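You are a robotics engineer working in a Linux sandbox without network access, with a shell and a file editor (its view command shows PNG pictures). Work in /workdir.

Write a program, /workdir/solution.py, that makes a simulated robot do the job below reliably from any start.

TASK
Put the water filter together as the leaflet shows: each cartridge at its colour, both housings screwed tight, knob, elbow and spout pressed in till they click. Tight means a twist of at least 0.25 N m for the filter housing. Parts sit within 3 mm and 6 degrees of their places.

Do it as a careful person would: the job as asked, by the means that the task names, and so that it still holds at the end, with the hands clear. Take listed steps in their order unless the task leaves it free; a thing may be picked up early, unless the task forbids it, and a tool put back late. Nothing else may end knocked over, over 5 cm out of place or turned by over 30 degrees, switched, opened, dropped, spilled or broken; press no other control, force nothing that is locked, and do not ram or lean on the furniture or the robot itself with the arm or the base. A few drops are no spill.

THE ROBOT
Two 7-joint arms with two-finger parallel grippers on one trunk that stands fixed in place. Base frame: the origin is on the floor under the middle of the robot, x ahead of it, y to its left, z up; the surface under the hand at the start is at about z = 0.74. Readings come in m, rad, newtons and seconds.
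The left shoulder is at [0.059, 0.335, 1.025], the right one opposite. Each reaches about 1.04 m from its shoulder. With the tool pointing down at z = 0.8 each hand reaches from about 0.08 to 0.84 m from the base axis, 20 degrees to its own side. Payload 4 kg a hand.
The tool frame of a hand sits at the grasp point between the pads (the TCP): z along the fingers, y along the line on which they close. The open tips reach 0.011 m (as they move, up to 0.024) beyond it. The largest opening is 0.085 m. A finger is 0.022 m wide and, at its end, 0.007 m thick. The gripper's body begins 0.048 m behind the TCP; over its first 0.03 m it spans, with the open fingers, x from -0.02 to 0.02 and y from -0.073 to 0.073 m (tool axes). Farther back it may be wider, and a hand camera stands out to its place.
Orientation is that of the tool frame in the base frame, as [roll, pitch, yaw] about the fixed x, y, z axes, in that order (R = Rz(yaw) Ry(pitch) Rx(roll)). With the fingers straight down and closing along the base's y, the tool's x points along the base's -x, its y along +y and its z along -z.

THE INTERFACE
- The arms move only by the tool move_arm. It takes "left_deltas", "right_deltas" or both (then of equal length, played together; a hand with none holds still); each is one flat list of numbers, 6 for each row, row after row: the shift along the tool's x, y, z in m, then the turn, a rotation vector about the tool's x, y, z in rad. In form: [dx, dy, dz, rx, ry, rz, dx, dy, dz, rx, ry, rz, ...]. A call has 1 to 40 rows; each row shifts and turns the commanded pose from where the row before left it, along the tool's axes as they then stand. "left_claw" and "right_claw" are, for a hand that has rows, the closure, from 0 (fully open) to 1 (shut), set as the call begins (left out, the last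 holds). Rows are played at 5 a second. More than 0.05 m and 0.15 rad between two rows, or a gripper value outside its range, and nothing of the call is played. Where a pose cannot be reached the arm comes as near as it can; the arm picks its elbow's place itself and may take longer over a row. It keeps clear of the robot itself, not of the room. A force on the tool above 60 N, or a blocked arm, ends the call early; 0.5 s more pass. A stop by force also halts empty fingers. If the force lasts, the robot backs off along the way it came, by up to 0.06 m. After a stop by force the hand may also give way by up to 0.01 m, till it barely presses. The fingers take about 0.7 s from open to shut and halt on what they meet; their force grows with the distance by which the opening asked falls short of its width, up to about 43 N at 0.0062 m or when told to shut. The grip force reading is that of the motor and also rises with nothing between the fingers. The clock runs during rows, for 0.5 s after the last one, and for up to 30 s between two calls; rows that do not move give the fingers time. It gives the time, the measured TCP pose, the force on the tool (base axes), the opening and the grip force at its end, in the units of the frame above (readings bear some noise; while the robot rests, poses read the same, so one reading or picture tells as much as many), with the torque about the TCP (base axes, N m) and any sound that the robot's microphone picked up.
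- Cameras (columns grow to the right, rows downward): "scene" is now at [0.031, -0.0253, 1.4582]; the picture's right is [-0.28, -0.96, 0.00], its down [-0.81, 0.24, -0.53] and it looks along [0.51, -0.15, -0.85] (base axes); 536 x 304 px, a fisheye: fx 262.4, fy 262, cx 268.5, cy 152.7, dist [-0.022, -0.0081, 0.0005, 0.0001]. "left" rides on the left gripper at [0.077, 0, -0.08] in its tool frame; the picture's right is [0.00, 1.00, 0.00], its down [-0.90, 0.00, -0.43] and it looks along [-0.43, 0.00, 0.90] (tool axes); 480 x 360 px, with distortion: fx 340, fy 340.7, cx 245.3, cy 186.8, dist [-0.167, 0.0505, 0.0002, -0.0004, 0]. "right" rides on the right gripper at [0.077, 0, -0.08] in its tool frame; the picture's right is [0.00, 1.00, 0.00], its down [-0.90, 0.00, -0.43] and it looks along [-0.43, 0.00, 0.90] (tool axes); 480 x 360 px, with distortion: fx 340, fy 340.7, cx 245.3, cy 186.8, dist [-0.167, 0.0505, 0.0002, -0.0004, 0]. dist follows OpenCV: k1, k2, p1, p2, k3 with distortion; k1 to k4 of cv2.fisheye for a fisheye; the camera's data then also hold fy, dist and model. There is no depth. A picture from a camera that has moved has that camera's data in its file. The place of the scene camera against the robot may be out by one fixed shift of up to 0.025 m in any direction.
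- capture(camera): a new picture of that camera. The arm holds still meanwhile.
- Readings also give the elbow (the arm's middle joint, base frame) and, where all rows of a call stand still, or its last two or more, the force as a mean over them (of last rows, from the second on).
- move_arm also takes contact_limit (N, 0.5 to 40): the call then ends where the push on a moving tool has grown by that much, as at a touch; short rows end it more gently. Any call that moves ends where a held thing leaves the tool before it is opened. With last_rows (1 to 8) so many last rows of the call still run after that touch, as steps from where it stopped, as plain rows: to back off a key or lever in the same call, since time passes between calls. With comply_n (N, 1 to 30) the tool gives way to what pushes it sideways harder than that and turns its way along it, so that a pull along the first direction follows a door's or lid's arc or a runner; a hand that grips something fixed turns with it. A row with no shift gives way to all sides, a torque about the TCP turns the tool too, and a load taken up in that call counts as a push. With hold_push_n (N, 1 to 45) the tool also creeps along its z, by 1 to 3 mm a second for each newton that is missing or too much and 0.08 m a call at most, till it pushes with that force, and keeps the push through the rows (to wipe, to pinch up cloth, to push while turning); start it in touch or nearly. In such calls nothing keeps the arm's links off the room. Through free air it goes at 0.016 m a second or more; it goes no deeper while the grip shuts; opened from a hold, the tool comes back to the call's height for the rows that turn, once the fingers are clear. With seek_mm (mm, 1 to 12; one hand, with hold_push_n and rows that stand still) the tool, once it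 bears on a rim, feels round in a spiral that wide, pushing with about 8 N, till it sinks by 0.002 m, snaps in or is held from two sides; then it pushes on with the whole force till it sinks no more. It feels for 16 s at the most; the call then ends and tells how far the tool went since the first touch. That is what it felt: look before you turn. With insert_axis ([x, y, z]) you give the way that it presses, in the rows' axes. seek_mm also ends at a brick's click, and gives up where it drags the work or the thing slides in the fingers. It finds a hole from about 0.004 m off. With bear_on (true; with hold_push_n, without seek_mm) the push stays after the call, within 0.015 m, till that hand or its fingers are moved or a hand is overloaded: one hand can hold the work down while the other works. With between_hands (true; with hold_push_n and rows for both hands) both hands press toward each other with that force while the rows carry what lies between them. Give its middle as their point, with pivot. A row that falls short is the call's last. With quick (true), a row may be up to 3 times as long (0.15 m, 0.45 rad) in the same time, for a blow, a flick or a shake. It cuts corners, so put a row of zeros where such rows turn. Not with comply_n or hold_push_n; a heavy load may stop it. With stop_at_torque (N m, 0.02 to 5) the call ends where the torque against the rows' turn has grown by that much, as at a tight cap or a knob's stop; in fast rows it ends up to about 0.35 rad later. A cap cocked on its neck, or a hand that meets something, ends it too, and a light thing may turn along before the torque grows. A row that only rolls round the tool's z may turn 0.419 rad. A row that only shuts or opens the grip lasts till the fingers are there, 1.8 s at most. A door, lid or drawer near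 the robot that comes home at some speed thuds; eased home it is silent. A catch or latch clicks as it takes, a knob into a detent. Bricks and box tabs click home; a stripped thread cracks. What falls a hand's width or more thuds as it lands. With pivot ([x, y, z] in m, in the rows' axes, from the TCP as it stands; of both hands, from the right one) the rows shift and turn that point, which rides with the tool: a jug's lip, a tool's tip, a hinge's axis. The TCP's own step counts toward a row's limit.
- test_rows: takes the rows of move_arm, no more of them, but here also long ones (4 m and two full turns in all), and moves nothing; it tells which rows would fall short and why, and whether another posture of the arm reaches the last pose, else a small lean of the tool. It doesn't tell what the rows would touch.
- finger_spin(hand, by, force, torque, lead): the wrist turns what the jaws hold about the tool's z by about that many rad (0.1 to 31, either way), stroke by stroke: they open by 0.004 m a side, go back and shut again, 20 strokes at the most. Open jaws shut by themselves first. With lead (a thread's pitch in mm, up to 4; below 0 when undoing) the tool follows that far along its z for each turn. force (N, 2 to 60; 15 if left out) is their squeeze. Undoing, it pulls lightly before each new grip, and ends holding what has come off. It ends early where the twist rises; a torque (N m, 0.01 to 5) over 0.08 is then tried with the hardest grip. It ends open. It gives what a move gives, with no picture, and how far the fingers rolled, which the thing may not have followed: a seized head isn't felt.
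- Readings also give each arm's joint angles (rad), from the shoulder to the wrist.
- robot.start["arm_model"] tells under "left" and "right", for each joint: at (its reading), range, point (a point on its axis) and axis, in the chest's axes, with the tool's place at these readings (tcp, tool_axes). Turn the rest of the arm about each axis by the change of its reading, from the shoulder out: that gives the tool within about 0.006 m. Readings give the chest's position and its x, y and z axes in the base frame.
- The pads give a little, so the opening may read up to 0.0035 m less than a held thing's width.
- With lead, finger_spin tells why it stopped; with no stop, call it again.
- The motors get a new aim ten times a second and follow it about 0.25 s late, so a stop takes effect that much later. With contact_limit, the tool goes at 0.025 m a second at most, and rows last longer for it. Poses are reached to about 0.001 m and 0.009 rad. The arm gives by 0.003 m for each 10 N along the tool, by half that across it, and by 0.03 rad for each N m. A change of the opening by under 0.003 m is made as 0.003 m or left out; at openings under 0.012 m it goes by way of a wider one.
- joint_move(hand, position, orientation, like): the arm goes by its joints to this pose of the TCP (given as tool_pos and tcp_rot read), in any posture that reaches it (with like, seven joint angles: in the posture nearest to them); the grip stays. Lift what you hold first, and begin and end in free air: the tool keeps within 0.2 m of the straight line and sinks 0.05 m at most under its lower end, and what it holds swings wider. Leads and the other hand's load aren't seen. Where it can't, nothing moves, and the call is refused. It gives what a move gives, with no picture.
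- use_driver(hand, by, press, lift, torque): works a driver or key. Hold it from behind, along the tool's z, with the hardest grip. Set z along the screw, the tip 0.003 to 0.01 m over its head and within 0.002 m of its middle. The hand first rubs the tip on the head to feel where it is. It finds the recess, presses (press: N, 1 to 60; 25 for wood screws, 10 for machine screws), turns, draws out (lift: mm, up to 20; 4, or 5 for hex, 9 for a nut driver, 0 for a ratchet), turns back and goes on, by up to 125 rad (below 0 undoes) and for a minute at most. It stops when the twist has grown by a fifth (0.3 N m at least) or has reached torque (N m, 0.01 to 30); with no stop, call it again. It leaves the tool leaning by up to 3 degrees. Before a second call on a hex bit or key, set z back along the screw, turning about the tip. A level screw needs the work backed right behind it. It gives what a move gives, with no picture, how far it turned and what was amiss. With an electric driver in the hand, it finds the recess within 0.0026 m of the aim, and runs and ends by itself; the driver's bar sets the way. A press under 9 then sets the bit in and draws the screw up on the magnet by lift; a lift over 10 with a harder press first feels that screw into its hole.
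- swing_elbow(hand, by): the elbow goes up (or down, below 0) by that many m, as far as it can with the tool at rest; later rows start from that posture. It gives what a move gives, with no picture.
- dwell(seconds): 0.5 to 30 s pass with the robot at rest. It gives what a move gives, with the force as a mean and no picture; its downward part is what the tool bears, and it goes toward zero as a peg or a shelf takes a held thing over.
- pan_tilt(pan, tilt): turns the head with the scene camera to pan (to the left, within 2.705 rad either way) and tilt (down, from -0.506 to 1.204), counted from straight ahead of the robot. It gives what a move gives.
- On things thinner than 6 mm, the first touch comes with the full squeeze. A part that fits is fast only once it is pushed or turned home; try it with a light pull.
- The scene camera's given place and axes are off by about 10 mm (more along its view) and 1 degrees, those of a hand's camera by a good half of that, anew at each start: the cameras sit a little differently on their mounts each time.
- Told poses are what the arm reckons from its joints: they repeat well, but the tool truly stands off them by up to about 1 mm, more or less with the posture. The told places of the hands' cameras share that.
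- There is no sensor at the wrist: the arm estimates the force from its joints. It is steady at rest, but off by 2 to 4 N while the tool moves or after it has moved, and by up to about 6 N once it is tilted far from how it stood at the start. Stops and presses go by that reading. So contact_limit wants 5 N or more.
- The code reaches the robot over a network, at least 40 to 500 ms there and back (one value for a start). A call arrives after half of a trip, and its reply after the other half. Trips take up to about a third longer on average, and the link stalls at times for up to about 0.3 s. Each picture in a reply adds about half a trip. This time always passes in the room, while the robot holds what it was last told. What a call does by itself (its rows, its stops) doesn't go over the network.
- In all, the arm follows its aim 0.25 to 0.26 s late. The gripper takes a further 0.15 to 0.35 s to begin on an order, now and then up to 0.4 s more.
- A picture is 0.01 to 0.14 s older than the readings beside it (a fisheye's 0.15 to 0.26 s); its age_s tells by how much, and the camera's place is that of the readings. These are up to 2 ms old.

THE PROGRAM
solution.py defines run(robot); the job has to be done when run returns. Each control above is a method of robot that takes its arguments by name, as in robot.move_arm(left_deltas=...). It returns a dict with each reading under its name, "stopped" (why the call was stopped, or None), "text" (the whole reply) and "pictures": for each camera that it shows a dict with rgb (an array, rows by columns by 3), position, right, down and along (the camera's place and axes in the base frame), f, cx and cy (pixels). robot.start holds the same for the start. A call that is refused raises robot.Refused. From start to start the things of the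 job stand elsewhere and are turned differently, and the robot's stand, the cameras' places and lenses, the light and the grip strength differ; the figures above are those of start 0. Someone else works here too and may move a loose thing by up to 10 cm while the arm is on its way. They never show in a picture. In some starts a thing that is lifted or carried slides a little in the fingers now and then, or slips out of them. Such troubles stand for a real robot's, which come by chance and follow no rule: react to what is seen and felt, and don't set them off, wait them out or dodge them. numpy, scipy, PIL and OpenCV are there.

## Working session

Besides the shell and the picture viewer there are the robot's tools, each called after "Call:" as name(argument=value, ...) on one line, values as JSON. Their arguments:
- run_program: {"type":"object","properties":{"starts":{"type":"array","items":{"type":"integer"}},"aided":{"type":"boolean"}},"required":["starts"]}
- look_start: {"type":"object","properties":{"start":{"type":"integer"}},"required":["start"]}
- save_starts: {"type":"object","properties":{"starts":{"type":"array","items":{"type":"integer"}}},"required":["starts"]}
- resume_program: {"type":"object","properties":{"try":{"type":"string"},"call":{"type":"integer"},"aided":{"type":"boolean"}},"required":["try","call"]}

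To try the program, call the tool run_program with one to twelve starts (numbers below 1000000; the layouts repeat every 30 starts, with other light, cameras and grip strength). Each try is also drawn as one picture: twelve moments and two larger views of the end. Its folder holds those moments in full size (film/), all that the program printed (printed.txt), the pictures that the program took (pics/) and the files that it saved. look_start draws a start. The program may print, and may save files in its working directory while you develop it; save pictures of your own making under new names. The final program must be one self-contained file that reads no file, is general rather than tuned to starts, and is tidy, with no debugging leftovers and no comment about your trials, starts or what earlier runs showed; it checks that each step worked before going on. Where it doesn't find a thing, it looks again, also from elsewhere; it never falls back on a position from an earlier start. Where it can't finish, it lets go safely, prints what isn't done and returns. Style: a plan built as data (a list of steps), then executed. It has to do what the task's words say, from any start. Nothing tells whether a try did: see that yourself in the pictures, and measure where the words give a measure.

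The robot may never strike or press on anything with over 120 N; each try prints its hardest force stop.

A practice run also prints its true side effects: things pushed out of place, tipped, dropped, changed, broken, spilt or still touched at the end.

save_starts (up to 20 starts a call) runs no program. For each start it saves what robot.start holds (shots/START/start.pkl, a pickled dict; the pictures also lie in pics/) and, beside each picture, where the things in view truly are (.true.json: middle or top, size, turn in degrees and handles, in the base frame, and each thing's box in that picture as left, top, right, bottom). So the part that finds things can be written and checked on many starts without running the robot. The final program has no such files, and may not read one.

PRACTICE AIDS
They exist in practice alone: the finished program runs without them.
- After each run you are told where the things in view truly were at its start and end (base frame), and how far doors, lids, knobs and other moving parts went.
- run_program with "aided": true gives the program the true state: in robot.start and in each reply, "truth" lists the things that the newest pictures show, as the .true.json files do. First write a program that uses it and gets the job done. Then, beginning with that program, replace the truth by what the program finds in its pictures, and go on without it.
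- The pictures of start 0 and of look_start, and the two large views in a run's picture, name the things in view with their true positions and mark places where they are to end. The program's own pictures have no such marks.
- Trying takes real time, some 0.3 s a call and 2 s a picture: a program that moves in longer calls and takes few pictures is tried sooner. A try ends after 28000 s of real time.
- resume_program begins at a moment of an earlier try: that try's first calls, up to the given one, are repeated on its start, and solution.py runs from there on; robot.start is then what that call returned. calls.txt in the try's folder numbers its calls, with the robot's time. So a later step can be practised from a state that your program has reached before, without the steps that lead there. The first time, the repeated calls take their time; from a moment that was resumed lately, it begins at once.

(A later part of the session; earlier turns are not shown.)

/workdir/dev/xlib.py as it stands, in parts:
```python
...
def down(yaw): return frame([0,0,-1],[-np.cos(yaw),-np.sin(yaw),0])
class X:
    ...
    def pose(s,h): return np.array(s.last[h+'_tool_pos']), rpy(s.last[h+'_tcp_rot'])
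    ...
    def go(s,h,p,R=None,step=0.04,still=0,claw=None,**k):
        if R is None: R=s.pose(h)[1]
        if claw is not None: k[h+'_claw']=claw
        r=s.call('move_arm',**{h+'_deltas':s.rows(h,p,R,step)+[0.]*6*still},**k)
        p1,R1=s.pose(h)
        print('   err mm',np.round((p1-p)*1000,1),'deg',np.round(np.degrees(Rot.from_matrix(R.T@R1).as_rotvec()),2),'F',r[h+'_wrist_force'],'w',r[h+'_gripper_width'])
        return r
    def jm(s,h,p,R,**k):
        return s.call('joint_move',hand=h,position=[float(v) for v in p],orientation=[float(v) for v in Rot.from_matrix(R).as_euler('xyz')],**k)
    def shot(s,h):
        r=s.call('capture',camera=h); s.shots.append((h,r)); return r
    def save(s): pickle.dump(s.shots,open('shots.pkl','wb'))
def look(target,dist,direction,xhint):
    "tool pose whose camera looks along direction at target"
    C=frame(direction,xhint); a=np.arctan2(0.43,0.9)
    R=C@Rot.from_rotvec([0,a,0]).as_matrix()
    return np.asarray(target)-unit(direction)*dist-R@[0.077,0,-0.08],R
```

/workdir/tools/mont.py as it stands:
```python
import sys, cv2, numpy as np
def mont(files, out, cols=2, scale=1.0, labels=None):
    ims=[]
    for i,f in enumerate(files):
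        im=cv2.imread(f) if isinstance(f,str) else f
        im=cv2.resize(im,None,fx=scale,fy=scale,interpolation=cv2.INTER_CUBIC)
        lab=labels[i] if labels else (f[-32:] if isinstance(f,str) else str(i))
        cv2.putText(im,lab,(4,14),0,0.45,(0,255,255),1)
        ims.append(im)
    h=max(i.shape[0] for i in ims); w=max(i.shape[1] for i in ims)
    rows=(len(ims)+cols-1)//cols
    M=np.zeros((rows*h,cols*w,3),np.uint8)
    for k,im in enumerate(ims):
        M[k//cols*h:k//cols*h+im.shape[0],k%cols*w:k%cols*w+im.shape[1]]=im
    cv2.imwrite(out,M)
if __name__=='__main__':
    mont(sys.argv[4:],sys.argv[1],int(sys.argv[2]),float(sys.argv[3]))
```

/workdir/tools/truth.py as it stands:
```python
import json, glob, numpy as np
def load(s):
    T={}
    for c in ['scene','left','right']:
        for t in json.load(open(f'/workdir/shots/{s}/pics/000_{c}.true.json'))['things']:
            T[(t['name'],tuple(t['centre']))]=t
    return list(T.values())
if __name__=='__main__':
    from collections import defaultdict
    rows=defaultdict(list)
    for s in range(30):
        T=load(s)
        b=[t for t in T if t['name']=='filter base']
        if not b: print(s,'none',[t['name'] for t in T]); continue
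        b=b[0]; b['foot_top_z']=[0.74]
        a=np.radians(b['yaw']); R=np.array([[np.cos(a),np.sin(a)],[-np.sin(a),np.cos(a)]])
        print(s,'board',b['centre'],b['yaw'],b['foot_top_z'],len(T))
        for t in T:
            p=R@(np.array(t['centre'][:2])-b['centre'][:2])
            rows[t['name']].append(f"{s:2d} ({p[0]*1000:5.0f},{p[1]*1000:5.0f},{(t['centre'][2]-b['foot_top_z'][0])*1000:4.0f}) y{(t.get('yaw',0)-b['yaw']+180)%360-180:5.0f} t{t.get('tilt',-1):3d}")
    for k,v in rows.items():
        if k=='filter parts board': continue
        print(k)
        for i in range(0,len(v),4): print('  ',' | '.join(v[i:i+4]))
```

Call:
run_program(starts=[0], aided=true)

```text
start 0: the program ran to its end; ended at 27 s after 16 calls; force stops 0; side effects: none; picture: runs/004_start0/film.png
truly, at the start (base frame, m): sealing ring middle [0.551, 0.265, 0.761], turned -90.0 degrees; pleated cartridge middle [0.636, 0.18, 0.798], turned -90.0 degrees; centring ring middle [0.715, 0.182, 0.756], turned -145.0 degrees; sealing ring middle [0.551, 0.18, 0.761], turned -90.0 degrees; resin cartridge middle [0.7, 0.266, 0.798], turned 177.0 degrees; centring ring middle [0.47, 0.261, 0.744], turned 160.0 degrees; filter housing middle [0.765, -0.171, 0.777], turned 170.0 degrees; filter housing middle [0.736, -0.255, 0.777], turned -123.0 degrees; swan neck spout middle [0.626, -0.2, 0.817], turned -90.0 degrees; inlet elbow middle [0.571, -0.169, 0.76], turned 39.0 degrees; valve knob middle [0.489, -0.262, 0.756], turned -42.0 degrees; filter base middle [0.661, 0.01, 0.784], turned -90.0 degrees; filter parts board middle [0.641, 0.01, 0.754], turned -90.0 degrees
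truly, at the end (base frame, m): sealing ring middle [0.551, 0.265, 0.761], turned -90.0 degrees; pleated cartridge middle [0.636, 0.18, 0.798], turned -90.0 degrees; centring ring middle [0.715, 0.182, 0.756], turned -145.0 degrees; sealing ring middle [0.551, 0.18, 0.761], turned -90.0 degrees; resin cartridge middle [0.7, 0.266, 0.798], turned 177.0 degrees; centring ring middle [0.47, 0.261, 0.744], turned 160.0 degrees; filter housing middle [0.765, -0.171, 0.777], turned 170.0 degrees; filter housing middle [0.736, -0.255, 0.777], turned -123.0 degrees; valve knob middle [0.489, -0.262, 0.756], turned -42.0 degrees; filter base middle [0.661, 0.01, 0.784], turned -90.0 degrees; filter parts board middle [0.641, 0.01, 0.754], turned -90.0 degrees; water filter leaflet middle [0.914, 0.05, 0.873], turned -91.0 degrees; teal t-shirt middle [0.756, 0.478, 0.776], its own corners (two of the hem, then the upper outer ends) [[0.761, 0.399, 0.745], [0.753, 0.471, 0.745], [0.855, 0.528, 0.745], [0.68, 0.424, 0.745]], the middle of its top edge [0.779, 0.562, 0.749], 21% lying open; ironing tray middle [0.766, 0.475, 0.755], turned 0.0 degrees
 [0.551, 0.265, 0.761], 'size': [0.052, 0.051, 0.004], 'yaw': -90.0, 'tilt': 0, 'foot_top_z': [0.759, 0.763]}, {'name': 'pleated cartridge', 'centre': [0.636, 0.18, 0.798], 'size': [0.034, 0.034, 0.092], 'yaw': -90.0, 'tilt': 0, 'foot_top_z': [0.752, 0.844]}, {'name': 'centring ring', 'centre': [0.715, 0.182, 0.756], 'size': [0.042, 0.041, 0.008], 'yaw': -145.0, 'tilt': 0, 'foot_top_z': [0.752, 0.76]}, {'name': 'sealing ring', 'centre': [0.551, 0.18, 0.761], 'size': [0.052, 0.051, 0.004], 'yaw': -90.0, 'tilt': 0, 'foot_top_z': [0.759, 0.763]}, {'name': 'resin cartridge', 'centre': [0.7, 0.266, 0.798], 'size': [0.034, 0.034, 0.092],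 'yaw': 177.0, 'tilt': 0, 'foot_top_z': [0.752, 0.844]}, {'name': 'centring ring', 'centre': [0.47, 0.261, 0.744], 'size': [0.042, 0.041, 0.008], 'yaw': 160.0, 'tilt': 0, 'foot_top_z': [0.74, 0.748]}, {'name': 'filter housing', 'centre': [0.765, -0.171, 0.777], 'size': [0.053, 0.052, 0.112], 'yaw': 170.0, 'tilt': 91, 'foot_top_z': [0.75, 0.804]}, {'name': 'filter housing', 'centre': [0.736, -0.255, 0.777], 'size': [0.053, 0.052, 0.112], 'yaw': -123.0, 'tilt': 91, 'foot_top_z': [0.75, 0.805]}, {'name': 'swan neck spout', 'centre': [0.626, -0.2, 0.817], 'size': [0.061, 0.018, 0.128], 'yaw': -90.0, 'tilt': 4, 'foot_top_z': [0.751, 0.883]}, {'name': 'inlet elbow', 'centre': [0.571, -0.169, 0.76], 'size': [0.034, 0.018, 0.044], 'yaw': 39.0, 'tilt': 91, 'foot_top_z': [0.748, 0.771]}, {'name': 'valve knob', 'centre': [0.489, -0.262, 0.756], 'size': [0.026, 0.026, 0.02], 'yaw': -42.0, 'tilt': 36, 'foot_top_z': [0.737, 0.774]}, {'name': 'filter base', 'centre': [0.661, 0.01, 0.784], 'size': [0.25, 0.1, 0.064], 'yaw': -90.0, 'tilt': 0, 'foot_top_z': [0.752, 0.816]}, {'name': 'filter parts board', 'centre': [0.641, 0.01, 0.754], 'size': [0.6, 0.28, 0.028], 'yaw': -90.0, 'tilt': 0, 'foot_top_z': [0.74, 0.768]}, {'name': 'water filter leaflet', 'centre': [0.914, 0.05, 0.873], 'size': [0.42, 0.193, 0.265], 'yaw': -91.0, 'tilt': 0, 'foot_top_z': [0.74, 1.005]}, {'name': 'teal t-shirt', 'centre': [0.756, 0.478, 0.776], 'corners': [[0.657, 0.408, 0.747], [0.706, 0.377, 0.748], [0.874, 0.526, 0.752], [0.801, 0.577, 0.746]], 'top_z': 0.855, 'own_corners': [[0.761, 0.399, 0.745], [0.753, 0.471, 0.745], [0.855, 0.528, 0.745], [0.68, 0.424, 0.745]], 'lies_open': 0.21, 'neck': [0.779, 0.562, 0.749]}, {'name': 'ironing tray', 'centre': [0.766, 0.475, 0.755], 'size': [0.3, 0.23, 0.03], 'yaw': 0.0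, 'tilt': 0, 'foot_top_z': [0.74, 0.77]}], 'pictures': {}}
```

```bash
cd /workdir; ls -R runs/004_start0 | head -80; cut -c1-700 runs/004_start0/printed.txt | head -120; cat runs/004_start0/calls.txt | cut -c1-200
```

```text
runs/004_start0:
calls.txt
film
film.png
pics
printed.txt
shots.pkl
solution.py

runs/004_start0/film:
00_0s.png
01_0s.png
02_12s.png
03_12s.png
04_12s.png
05_19s.png
06_19s.png
07_24s.png
08_24s.png
09_24s.png
10_27s.png
11_27s.png

runs/004_start0/pics:
000_left.json
000_left.png
000_right.json
000_right.png
000_scene.json
000_scene.png
004_right.json
004_right.png
006_right.json
006_right.png
008_right.json
008_right.png
011_right.json
011_right.png
013_right.json
013_right.png
015_right.json
015_right.png
018_right.json
018_right.png
/workdir/runs/004_start0 ['.link', 'solution.py', 'printed.txt', 'pics'] ['Refused', 'start']
[{'name': 'sealing ring', 'centre': [0.551, 0.265, 0.761], 'size': [0.052, 0.051, 0.004], 'yaw': -90.0, 'tilt': 0, 'foot_top_z': [0.759, 0.763]}, {'name': 'pleated cartridge', 'centre': [0.636, 0.18, 0.798], 'size': [0.034, 0.034, 0.092], 'yaw': -90.0, 'tilt': 0, 'foot_top_z': [0.752, 0.844]}, {'name': 'centring ring', 'centre': [0.715, 0.182, 0.756], 'size': [0.042, 0.041, 0.008], 'yaw': -145.0, 'tilt': 0, 'foot_top_z': [0.752, 0.76]}, {'name': 'sealing ring', 'centre': [0.551, 0.18, 0.761], 'size': [0.052, 0.051, 0.004], 'yaw': -90.0, 'tilt': 0, 'foot_top_z': [0.759, 0.763]}, {'name': 'resin cartridge', 'centre': [0.7, 0.266, 0.798], 'size': [0.034, 0.034, 0.092], 'yaw': 177.0, 'tilt': 0, 
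>> move_arm {} real 2.4 t 2.9 stopped None []
   err mm [ 0.5 -1.2  0.2] deg [0. 0. 0.] F [2.0, 0.5, -2.3] w 0.0852
t: 2.9
left_tool_pos: [0.5005, 0.4488, 1.0502]
left_tcp_rot: [-3.141, 0.0, 3.14]
left_wrist_force: [2.0, 0.5, -2.3]
left_ft_torque: [-0.02, 0.27, -0.13]
left_gripper_width: 0.0852
left_gripper_force: 0.0
left_joint angles: [-0.846, 0.525, -0.979, 1.379, 0.433, 1.463, 3.03]
left_elbow: [0.1911, 0.4899, 1.3919]
right_tool_pos: [0.5041, -0.2033, 1.0052]
right_tcp_rot: [-3.142, 0.002, -3.14]
right_wrist_force: [0.2, 0.5, 0.1]
right_ft_torque: [-0.07, 0.0, -0.02]
right_gripper_width: 0.0852
right_gripper_force: 0.1
right_joint angles: [-0.276, 0.552, -0.908, 1.47, 0.44, 1.333, 2.48]
right_elbow: [0.2661, -0.397, 1.386]
left joints allow a turn about the tool's z of: [0.524, -6.283]
chest position: [-0.0002, 0.0, 1.0248]
chest axes: [[1.0, 0.0, 0.0], [0.0, 1.0, 0.0], [0.0, 0.0, 1.0]]
head pan, tilt: [-0.283, 1.007]
dict_keys(['stopped', 'text', 't', 'left_tool_pos', 'left_tcp_rot', 'left_wrist_force', 'left_ft_torque', 'left_gripper_width', 'left_gripper_force', 'left_joint angles', 'left_elbow', 'right_tool_pos', 'right_tcp_rot', 'right_wrist_force', 'right_ft_torque', 'right_gripper_width', 'right_gripper_force', 'right_joint angles', 'right_elbow', "left joints allow a turn about the tool's z of", 'chest position', 'chest axes', 'head pan, tilt', 'truth', 'pictures'])
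[0.63632154 0.01       0.95759083]
>> joint_move {'hand': 'right', 'position': [0.6363215415574195, 0.01, 0.9575908289424742], 'orientation': [3.141592653589793, -1.5136654284956712, 0.0]} real 7.5 t 12.3 stopped None []
t: 12.3
left_tool_pos: [0.5005, 0.449, 1.0502]
left_tcp_rot: [-3.141, 0.0, 3.14]
left_wrist_force: [1.4, -1.7, -0.6]
left_ft_torque: [0.33, 0.15, -0.06]
left_gripper_width: 0.0852
left_gripper_force: 0.0
left_joint angles: [-0.848, 0.525, -0.979, 1.379, 0.433, 1.463, 3.03]
left_elbow: [0.19, 0.4901, 1.3922]
right_tool_pos: [0.6362, 0.0098, 0.9577]
right_tcp_rot: [3.113, -1.517, 0.028]
right_wrist_force: [1.8, 1.6, -4.8]
right_ft_torque: [0.01, -0.67, -0.19]
right_gripper_width: 0.0852
right_gripper_force: 0.1
right_joint angles: [0.597, 1.009, -0.456, 1.892, -0.801, -1.602, 0.469]
right_elbow: [0.357, -0.1359, 1.2509]
chest position: [-0.0002, 0.0, 1.0248]
chest axes: [[1.0, 0.0, 0.0], [0.0, 1.0, 0.0], [0.0, 0.0, 1.0]]
head pan, tilt: [-0.283, 1.007]
>> capture {'camera': 'right'} real 0.9 t None stopped None ['right']
[0.77022961 0.13       0.95494139]
>> move_arm {} real 1.7 t 14.8 stopped None []
   err mm [ 0.1  0.7 -0. ] deg [-0.19 -0.1   0.03] F [2.0, -0.4, -3.4] w 0.0852
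>> capture {'camera': 'right'} real 0.7 t None stopped None ['right']
[0.77022961 0.         0.95494139]
>> move_arm {} real 1.5 t 16.9 stopped None []
   err mm [ 0.2 -0.9 -0.6] deg [ 0.32 -0.09  0.13] F [3.6, 1.6, -2.2] w 0.0852
>> capture {'camera': 'right'} real 0.6 t None stopped None ['right']
[ 0.77022961 -0.12        0.95494139]
>> move_arm {} real 1.3 t 18.9 stopped None []
   err mm [-0.2  0.4  0.9] deg [ 0.38 -0.15  0.13] F [2.2, 1.0, -2.2] w 0.0852
>> capture {'camera': 'right'} real 0.9 t None stopped None ['right']
[0.74022961 0.13       0.85494139]
>> move_arm {} real 2.1 t 21.7 stopped None []
   err mm [ 2.9 -0.7 -2.4] deg [-0.72  0.36 -0.03] F [1.5, 0.3, -3.2] w 0.0852
>> capture {'camera': 'right'} real 0.7 t None stopped None ['right']
[0.74022961 0.01       0.85494139]
>> move_arm {} real 1.3 t 23.6 stopped None []
   err mm [0.5 0.1 1.4] deg [ 0.48 -0.32 -0.07] F [3.5, 1.8, -3.7] w 0.0852
>> capture {'camera': 'right'} real 0.7 t None stopped None ['right']
[ 0.74022961 -0.11        0.85494139]
>> move_arm {} real 1.9 t 26.0 stopped None []
   err mm [-0.2  0.2  0.2] deg [-0.1  -0.03 -0.24] F [2.0, 2.8, -2.9] w 0.0852
>> capture {'camera': 'right'} real 0.7 t None stopped None ['right']
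taken dict_keys(['stopped', 'text', 'taken', 'truth', 'pictures'])
{'stopped': None, 'text': 'right hand would fall short: row 1 (row 1: joint 4 at its end (1 is at the shoulder); short by 0.69 m and 0.0 rad; no clear posture reaches the last pose from here)', 'right hand would fall short': 'row 1 (row 1: joint 4 at its end (1 is at the shoulder); short by 0.69 m and 0.0 rad; no clear posture reaches the last pose from here)', 'truth': [{'name': 'sealing ring', 'centre': [0.551, 0.265, 0.761], 'size': [0.052, 0.051, 0.004], 'yaw': -90.0, 'tilt': 0, 'foot_top_z': [0.759, 0.763]}, {'name': 'pleated cartridge', 'centre': [0.636, 0.18, 0.798], 'size': [0.034, 0.034, 0.092], 'yaw': -90.0, 'tilt': 0, 'foot_top_z': [0.752, 0.844]}, {'name': 'centring ring', 'centr
1 2.9 s move_arm
2 12.3 s joint_move
3 12.7 s capture
4 14.8 s move_arm
5 15.1 s capture
6 16.9 s move_arm
7 17.3 s capture
8 18.9 s move_arm
9 19.2 s capture
10 21.7 s move_arm
11 22.0 s capture
12 23.6 s move_arm
13 24.0 s capture
14 26.0 s move_arm
15 26.4 s capture
16 26.9 s test_rows
```

View /workdir/runs/004_start0/film.png

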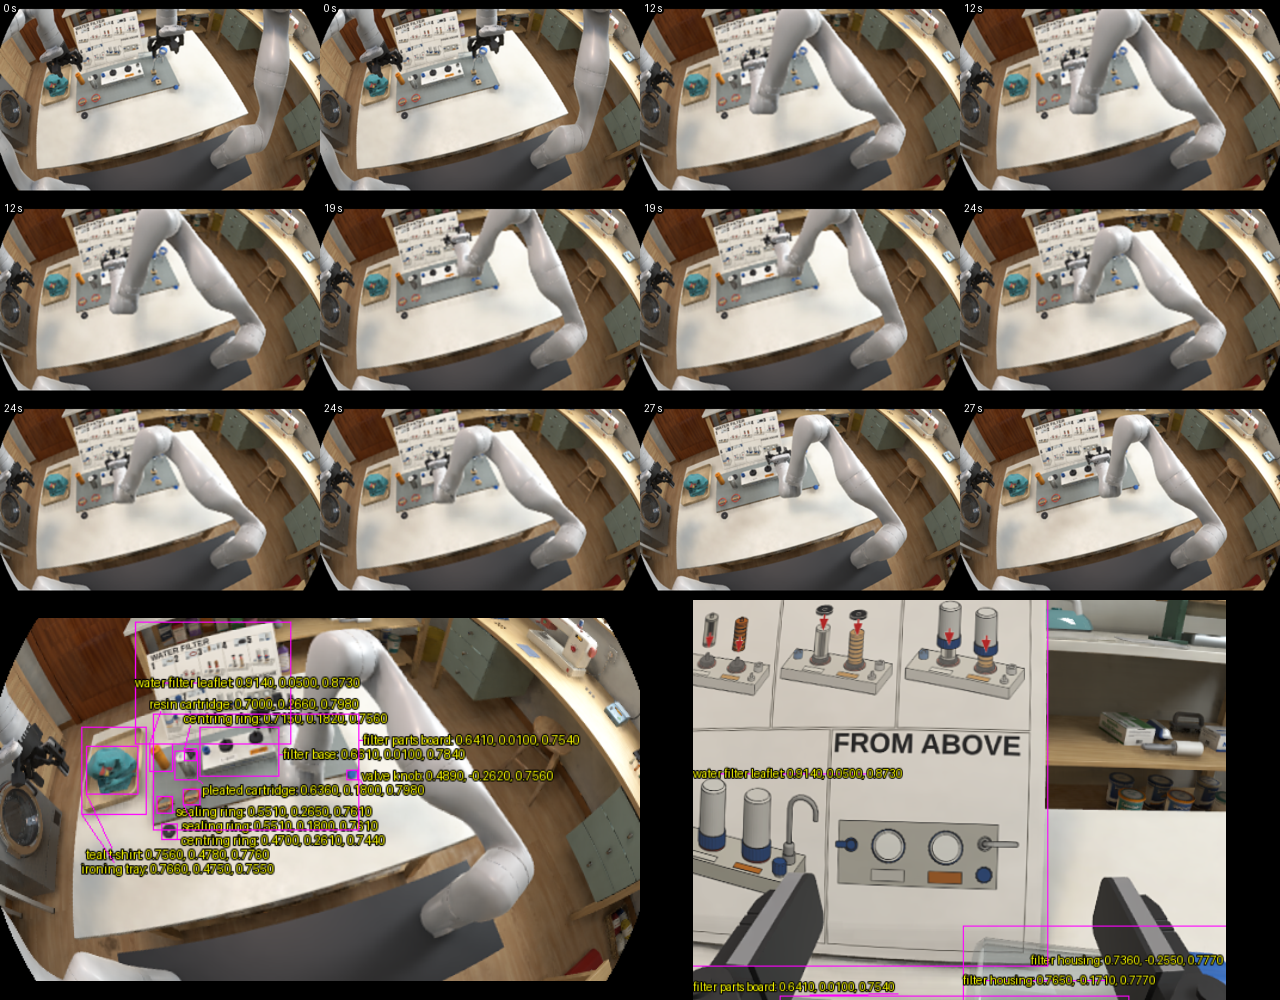

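```bash
cd /workdir; P=runs/004_start0/pics; python3 tools/mont.py v/a.png 2 2 $P/004_right.png $P/006_right.png $P/008_right.png $P/011_right.png;  python3 tools/mont.py v/b.png 2 2 $P/013_right.png $P/015_right.png $P/018_right.png
```

```text
(no output)
```

View /workdir/v/a.png

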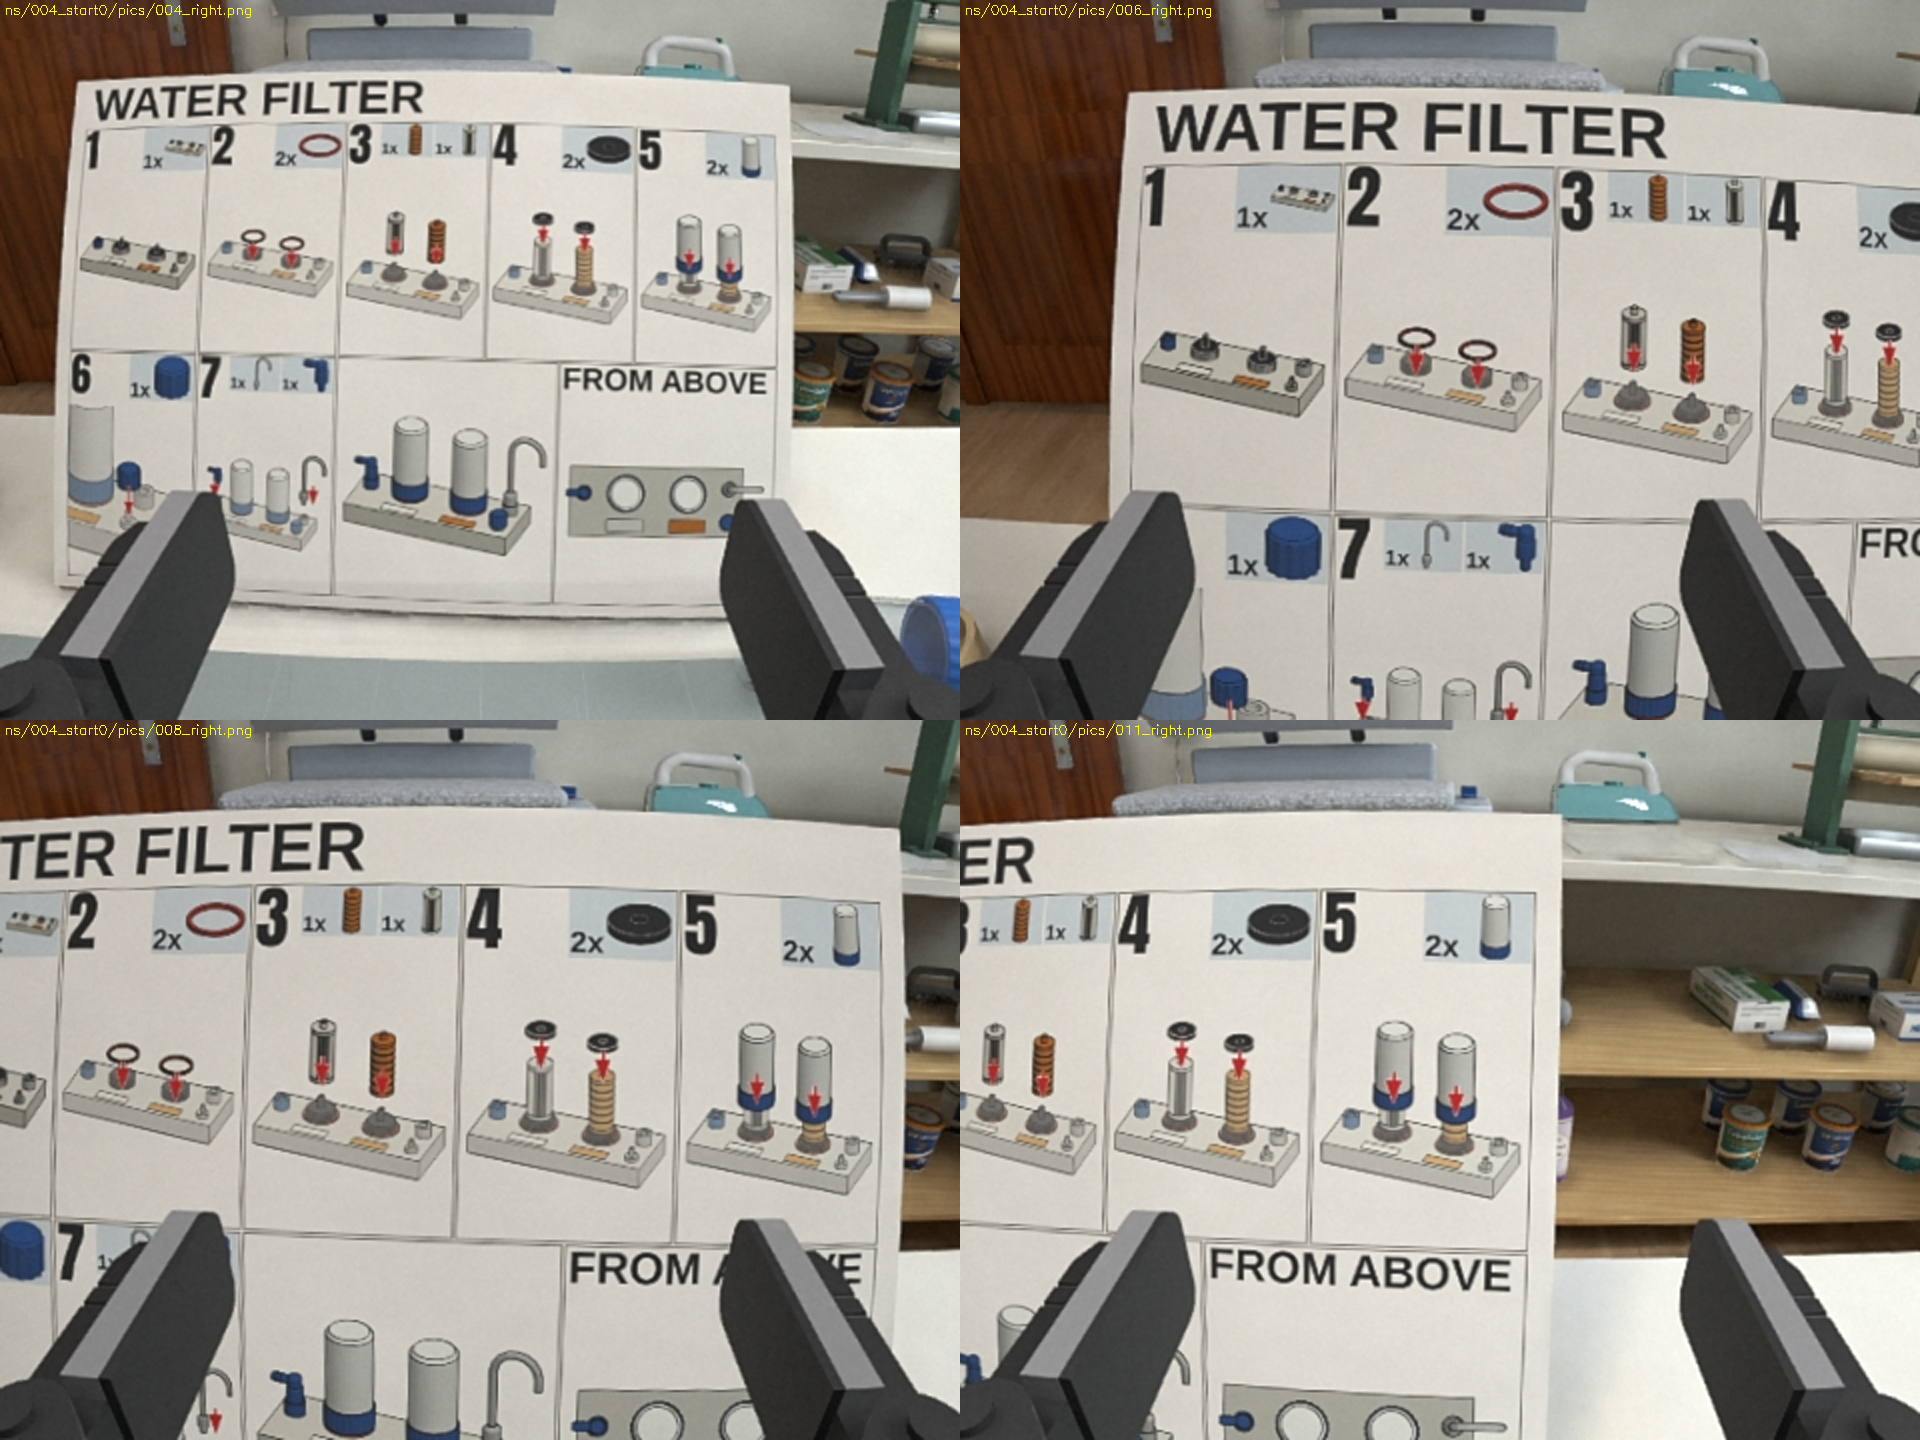

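View /workdir/v/b.png

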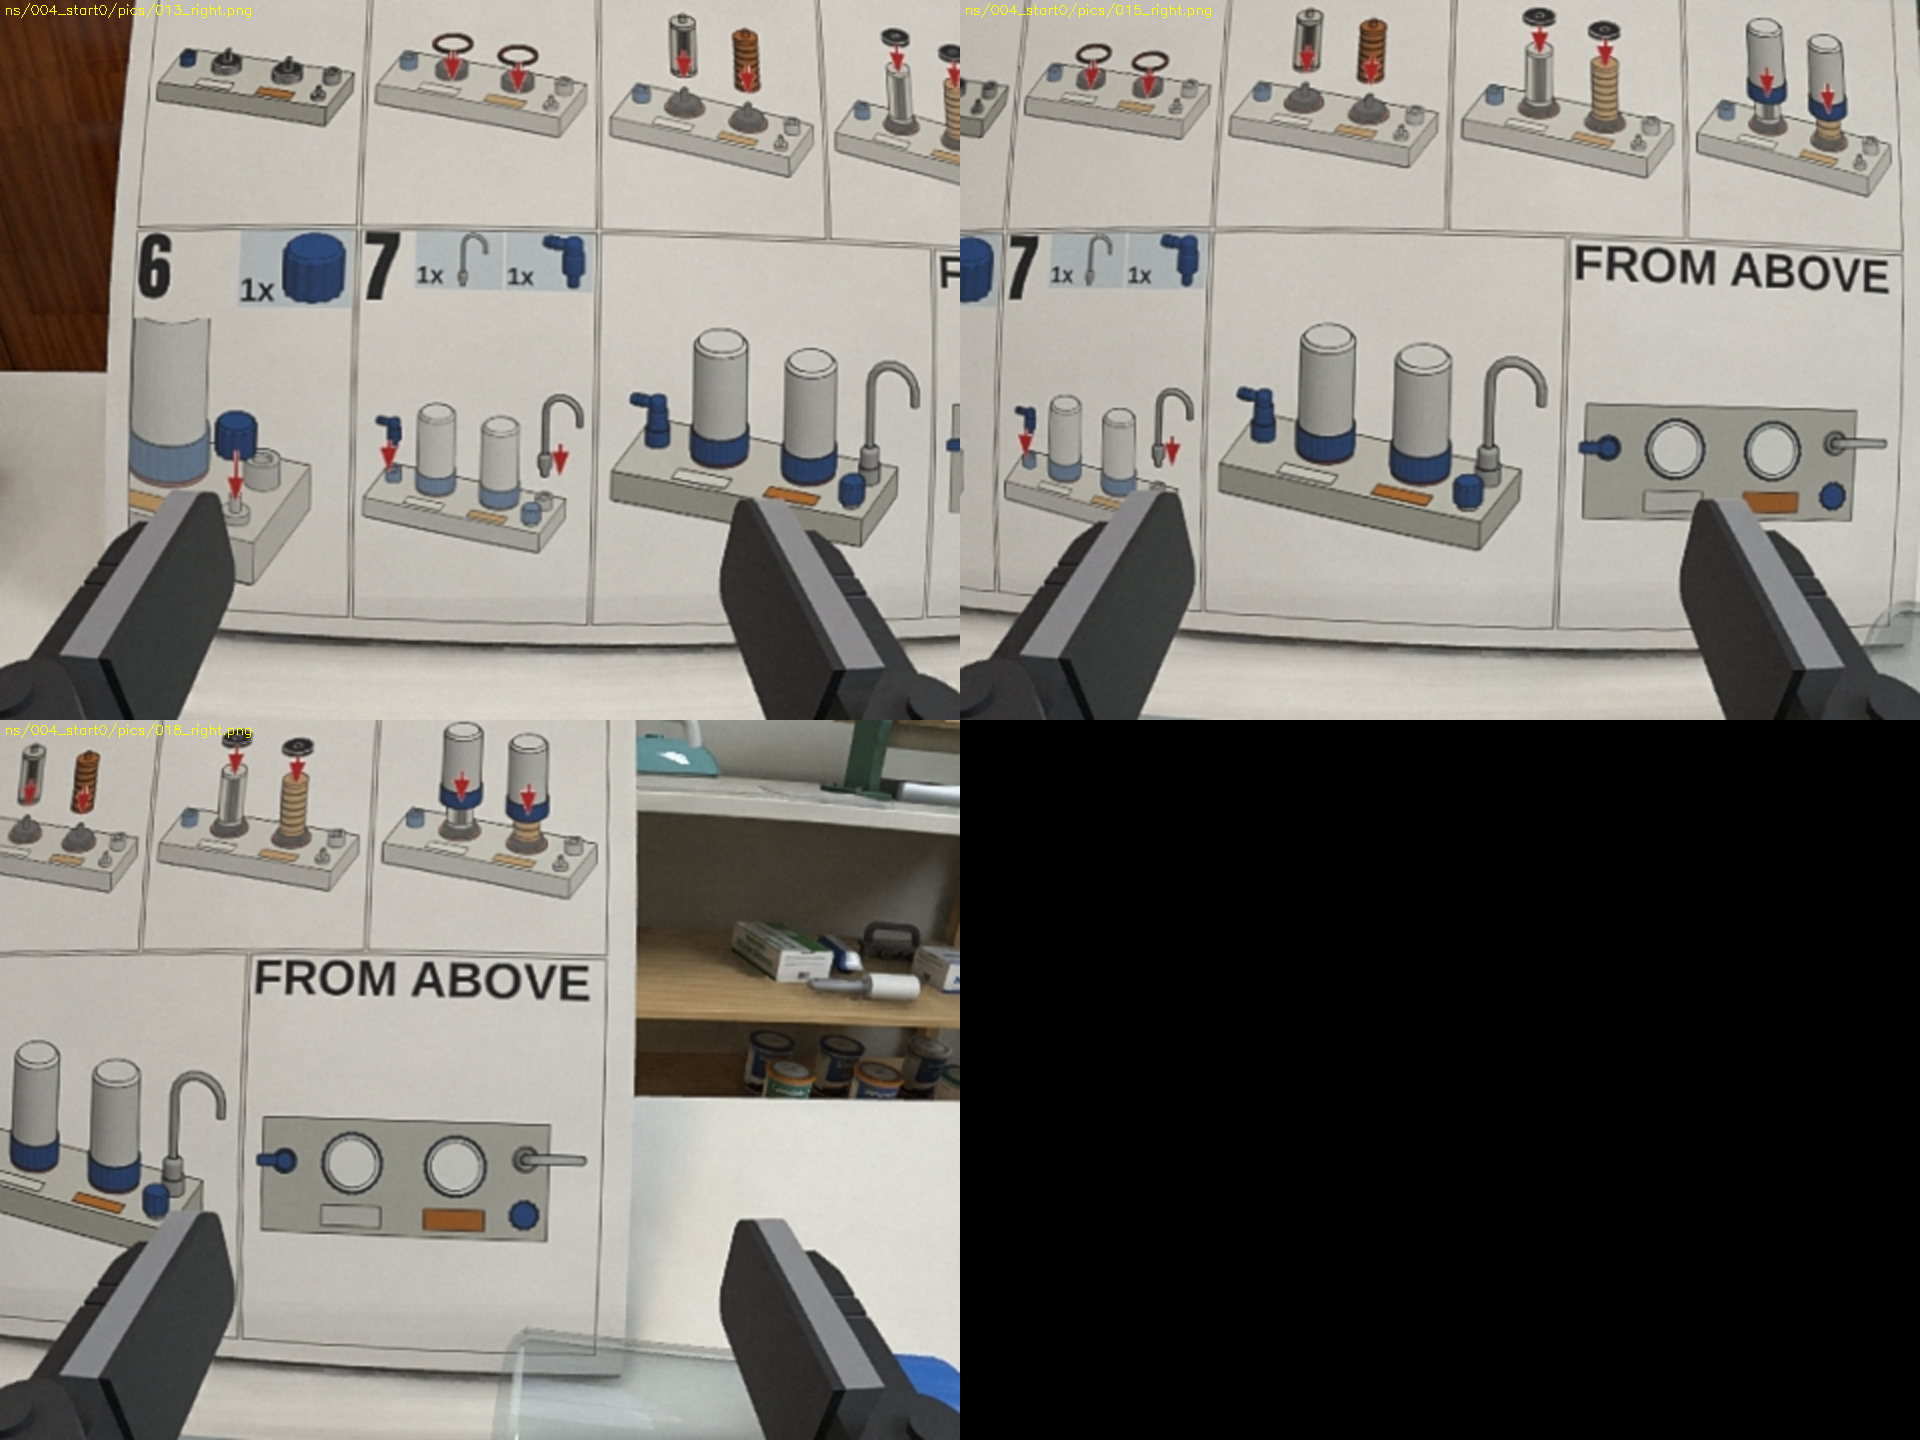

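```bash
cd /workdir; python3 -c "
import sys; sys.path.insert(0,'tools')
from truth import load
import pickle, numpy as np
for s in (8,27):
  for t in load(s): print(s,t['name'],t['centre'],t['yaw'],t['tilt'])
for s in range(30):
  d=pickle.load(open(f'shots/{s}/start.pkl','rb'))
  print(s,d['left_tool_pos'],np.round(d['left_joint angles'],1),d['right_tool_pos'],np.round(d['right_joint angles'],1),d['pictures']['left']['f'],d['pictures']['right']['f'],d['chest position'][2])
"
cat > dev/e2.py <<'E'
def run(robot):
    x=X(robot)
    T={t['name']:t for t in robot.start['truth']}
    b=T['filter base']; a=np.radians(b['yaw']); Rs=Rot.from_rotvec([0,0,a]).as_matrix(); o=np.array([*b['centre'][:2],0.74])
    W=lambda p: o+Rs@np.array(p)/1000
    park={'left':[0.45,0.5,1.1],'right':[0.45,-0.5,1.1]}
    def view(h,tgt,d,tilt,az,roll=0):
        tilt,az,roll=np.radians([tilt,az,roll])
        dirn=[np.sin(tilt)*np.cos(az),np.sin(tilt)*np.sin(az),-np.cos(tilt)]
        xh=Rot.from_rotvec(np.array(dirn)*roll).apply([-np.cos(az)*np.cos(tilt),-np.sin(az)*np.cos(tilt),-np.sin(tilt)])
        p,R=look(W(tgt),d,dirn,xh)
        rows=x.rows(h,p,R)
        t=robot.test_rows(**{h+'_deltas':rows})
        print(h,tgt,np.round(p,3),t['text'])
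        if 'short' in t['text']:
            try:
                p0,R0=x.pose(h); x.go(h,[p0[0],p0[1],1.1]); x.jm(h,[p[0],p[1],1.1],R)
            except robot.Refused as e: print('refused',e); return
        x.go(h,p,R,still=2); r=x.shot(h); r['state']=x.last
        print(x.last[h+'_joint angles'],x.last[h+'_elbow'])
    for h in park: x.go(h,park[h],down(0))
    robot.pan_tilt(pan=0,tilt=0.9); x.shot('scene')
    for h,sg in (('left',-1),('right',1)):
        if b['yaw']>0: sg=-sg
        for c in (0.3,0.6,0.95,0):
            x.go(h,park[h],down(0),claw=c,still=5); r=x.shot(h); r['state']=x.last
        s=1 if h=='left' else -1
        view(h,[sg*60,0,45],0.36,25,0)
        view(h,[sg*60,0,45],0.27,25,-s*60)
        view(h,[sg*60,0,45],0.27,5,-s*100)
        view(h,[sg*60,0,45],0.27,25,s*50)
        view(h,[sg*60,0,45],0.3,50,-s*20)
        view(h,[sg*200,-100,20],0.3,10,0)
        view(h,[sg*200,-100,20],0.3,35,-s*60)
        view(h,[sg*200,40,50],0.3,25,0)
        view(h,[sg*200,40,50],0.27,40,-s*60)
        if b['yaw']<0:
            view(h,[sg*200,40,70],0.3,60,0,180)
            view(h,[sg*200,0,70],0.25,85,0,180)
            view(h,[sg*60,0,50],0.2,70,0,180)
            view(h,[sg*90,0,50],0.17,60,0,180)
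            view(h,[sg*200,-110,20],0.19,65,0,180)
            p,R=x.pose(h); x.go(h,p+[0,0,0.2])
        try: x.jm(h,park[h],down(0))
        except robot.Refused as e: print(e)
    x.save()
E
cat dev/xlib.py dev/e2.py > solution.py
```

```text
8 sealing ring [0.601, 0.215, 0.761] -90.0 0
8 pleated cartridge [0.731, 0.137, 0.798] -70.0 0
8 centring ring [0.8, 0.237, 0.756] -53.0 0
8 sealing ring [0.601, 0.13, 0.761] -90.0 0
8 resin cartridge [0.686, 0.215, 0.798] -90.0 0
8 centring ring [0.486, -0.109, 0.744] 101.0 0
8 filter housing [0.75, -0.216, 0.777] -114.0 91
8 filter housing [0.867, -0.327, 0.772] -88.0 84
8 swan neck spout [0.676, -0.25, 0.817] -90.0 4
8 inlet elbow [0.636, -0.226, 0.76] -71.0 91
8 valve knob [0.575, -0.265, 0.762] -1.0 0
27 sealing ring [0.601, 0.215, 0.761] -90.0 0
27 pleated cartridge [0.716, 0.163, 0.798] -64.0 0
27 centring ring [0.611, 0.291, 0.744] -26.0 0
27 sealing ring [0.601, 0.13, 0.761] -90.0 0
27 resin cartridge [0.727, 0.297, 0.782] 13.0 64
27 centring ring [0.808, 0.264, 0.754] -88.0 32
27 filter housing [0.776, -0.215, 0.808] -90.0 0
27 filter housing [0.774, -0.285, 0.777] -98.0 91
27 swan neck spout [0.676, -0.25, 0.817] -90.0 4
27 inlet elbow [0.534, -0.239, 0.757] 174.0 91
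27 valve knob [0.621, -0.276, 0.762] -170.0 0
0 [0.5046, 0.2008, 1.0394] [-0.2  0.5 -0.9  1.4  0.4  1.4  2.5] [0.504, -0.2031, 1.0053] [-0.3  0.6 -0.9  1.5  0.4  1.3  2.5] 340.0 340.0 1.0248
1 [0.4335, 0.6207, 1.0108] [-0.5  0.4  0.3  1.4 -0.1  1.3 -2.4] [0.4541, -0.2983, 1.0622] [-0.8  0.6 -1.5  1.5  0.6  1.6  2.4] 340.0 340.0 1.0248
2 [0.4447, 0.117, 1.0631] [ 0.1  0.4 -0.6  1.4  0.2  1.4  2.5] [0.4538, -0.3008, 1.0672] [-0.8  0.6 -1.5  1.5  0.6  1.6  2.5] 340.0 340.0 1.0248
3 [0.437, 0.1424, 1.0911] [-0.1  0.3 -0.8  1.4  0.2  1.5  2.5] [0.5378, -0.3592, 1.0076] [ 0.5  0.5  1.   1.4 -0.4  1.4 -2.7] 340.0 340.0 1.0249
4 [0.4429, 0.6096, 1.0508] [-0.3  0.4  0.5  1.4 -0.2  1.4 -2.3] [0.4682, -0.2764, 1.0942] [-0.7  0.5 -1.3  1.4  0.5  1.6  2.5] 340.0 340.0 1.0248
5 [0.5112, 0.184, 1.026] [-0.   0.5 -0.6  1.4  0.2  1.4  2.6] [0.4611, -0.2878, 1.0851] [-0.7  0.5 -1.4  1.5  0.5  1.6  2.5] 340.0 340.0 1.025
6 [0.4513, 0.3024, 1.076] [-0.3  0.2 -0.5  1.5  0.1  1.4  3. ] [0.3353, -0.5423, 1.0785] [-0.4  0.1  0.3  1.7 -0.   1.4 -2.5] 340.0 340.0 1.0246
7 [0.3034, 0.5788, 1.0529] [-0.8  0.1 -0.   1.7  0.   1.3 -2.3] [0.511, -0.1853, 1.0122] [-0.2  0.6 -0.9  1.4  0.4  1.4  2.5] 340.0 340.0 1.0248
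8 [0.317, 0.5657, 1.0612] [-0.6  0.1  0.1  1.7 -0.   1.3 -2.4] [0.3966, -0.6625, 1.0016] [-0.7  0.4  0.1  1.5 -0.   1.3 -2.3] 340.0 340.0 1.0246
9 [0.4391, 0.1336, 1.0794] [ 0.1  0.3 -0.5  1.4  0.2  1.5  2.5] [0.5069, -0.1968, 1.0248] [-0.3  0.5 -0.9  1.4  0.4  1.4  2.5] 340.0 340.0 1.025
10 [0.5128, 0.1785, 1.0096] [-0.2  0.6 -0.8  1.4  0.4  1.4  2.5] [0.4472, -0.3087, 1.1043] [-0.8  0.5 -1.4  1.4  0.5  1.6  2.6] 340.0 340.0 1.0249
11 [0.5007, 0.2103, 1.0394] [-0.4  0.6 -1.2  1.4  0.6  1.5  2.4] [0.4292, -0.1647, 1.0885] [-0.2  0.3 -0.8  1.4  0.2  1.5  2.5] 340.0 340.0 1.0247
12 [0.4581, 0.2928, 1.0545] [-0.7  0.5 -1.2  1.6  0.4  1.4  2.6] [0.4487, -0.0999, 1.1004] [ 0.3  0.4 -0.4  1.3  0.1  1.5  2.5] 340.0 340.0 1.0247
13 [0.4435, 0.1212, 1.0966] [ 0.2  0.3 -0.4  1.3  0.1  1.5  2.5] [0.447, -0.3076, 1.0542] [-0.8  0.6 -1.5  1.6  0.6  1.6  2.4] 340.0 340.0 1.0248
14 [0.4999, 0.2142, 1.0504] [-0.1  0.4 -0.6  1.4  0.2  1.4  2.7] [0.4693, -0.2743, 1.0175] [-0.7  0.6 -1.3  1.6  0.6  1.4  2.4] 340.0 340.0 1.0249
15 [0.433, 0.1549, 1.0946] [-0.3  0.4 -1.   1.4  0.3  1.5  2.4] [0.4107, -0.2065, 1.1078] [-0.6  0.4 -1.3  1.5  0.3  1.6  2.4] 340.0 340.0 1.0248
16 [0.4751, 0.2642, 1.0793] [-0.5  0.4 -1.1  1.4  0.4  1.5  2.6] [0.5082, -0.1905, 1.0333] [-0.2  0.5 -0.8  1.4  0.4  1.4  2.5] 340.0 340.0 1.0249
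17 [0.5266, 0.135, 1.0118] [ 0.   0.6 -0.7  1.3  0.4  1.4  2.5] [0.2979, -0.5829, 1.0689] [-0.8  0.1 -0.   1.7  0.   1.4 -2.3] 340.0 340.0 1.0248
18 [0.3158, 0.567, 1.0549] [-0.7  0.1  0.1  1.7 -0.   1.3 -2.4] [0.5027, -0.2065, 1.0518] [-0.3  0.5 -0.9  1.4  0.4  1.4  2.5] 340.0 340.0 1.0249
19 [0.5172, 0.1666, 1.0436] [-0.1  0.5 -0.7  1.3  0.3  1.4  2.5] [0.4059, -0.2165, 1.0957] [-0.6  0.3 -1.3  1.5  0.3  1.5  2.5] 340.0 340.0 1.0246
20 [0.4395, 0.1351, 1.0534] [ 0.1  0.3 -0.5  1.5  0.2  1.4  2.5] [0.4327, -0.3299, 1.0845] [ 2.1 -0.7  1.4  1.6  0.7  1.7  2.4] 340.0 340.0 1.0248
21 [0.4224, 0.6358, 1.0387] [-0.5  0.4  0.4  1.4 -0.2  1.4 -2.3] [0.5065, -0.1972, 1.0296] [-0.2  0.5 -0.9  1.4  0.4  1.4  2.5] 340.0 340.0 1.0247
22 [0.5023, 0.2088, 1.0588] [-0.3  0.5 -1.   1.4  0.4  1.5  2.5] [0.5231, -0.1479, 1.0365] [-0.   0.6 -0.7  1.3  0.3  1.4  2.5] 340.0 340.0 1.0249
23 [0.4337, 0.1532, 1.049] [-0.2  0.4 -0.9  1.5  0.3  1.4  2.4] [0.5052, -0.2005, 1.0318] [-0.3  0.5 -0.9  1.4  0.4  1.4  2.5] 340.0 340.0 1.0247
24 [0.4529, 0.0805, 1.0656] [ 0.3  0.4 -0.4  1.3  0.1  1.4  2.5] [0.5536, -0.3982, 1.0093] [ 0.5  0.7  1.2  1.4 -0.6  1.5 -2.5] 340.0 340.0 1.0248
25 [0.5236, 0.1474, 1.0185] [ 0.   0.5 -0.6  1.3  0.3  1.4  2.5] [0.472, -0.2693, 1.089] [-0.6  0.6 -1.4  1.4  0.6  1.6  2.4] 340.0 340.0 1.025
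26 [0.4211, 0.6356, 1.0011] [-0.5  0.4  0.2  1.5 -0.1  1.3 -2.3] [0.492, -0.2313, 1.0068] [-0.4  0.6 -1.1  1.5  0.5  1.3  2.4] 340.0 340.0 1.0247
27 [0.3125, 0.5704, 1.0722] [-0.7  0.1  0.   1.7 -0.   1.4 -2.4] [0.3106, -0.5703, 1.0938] [-0.7  0.1  0.1  1.6 -0.   1.4 -2.4] 340.0 340.0 1.0248
28 [0.4904, 0.2336, 1.0424] [-0.3  0.4 -0.8  1.5  0.3  1.4  2.6] [0.5207, -0.1541, 1.0175] [-0.1  0.6 -0.7  1.3  0.4  1.4  2.5] 340.0 340.0 1.025
29 [0.5082, 0.1932, 1.0383] [-0.1  0.5 -0.6  1.4  0.3  1.4  2.6] [0.4907, -0.2331, 1.0404] [-0.5  0.6 -1.1  1.5  0.5  1.4  2.5] 340.0 340.0 1.0247
```

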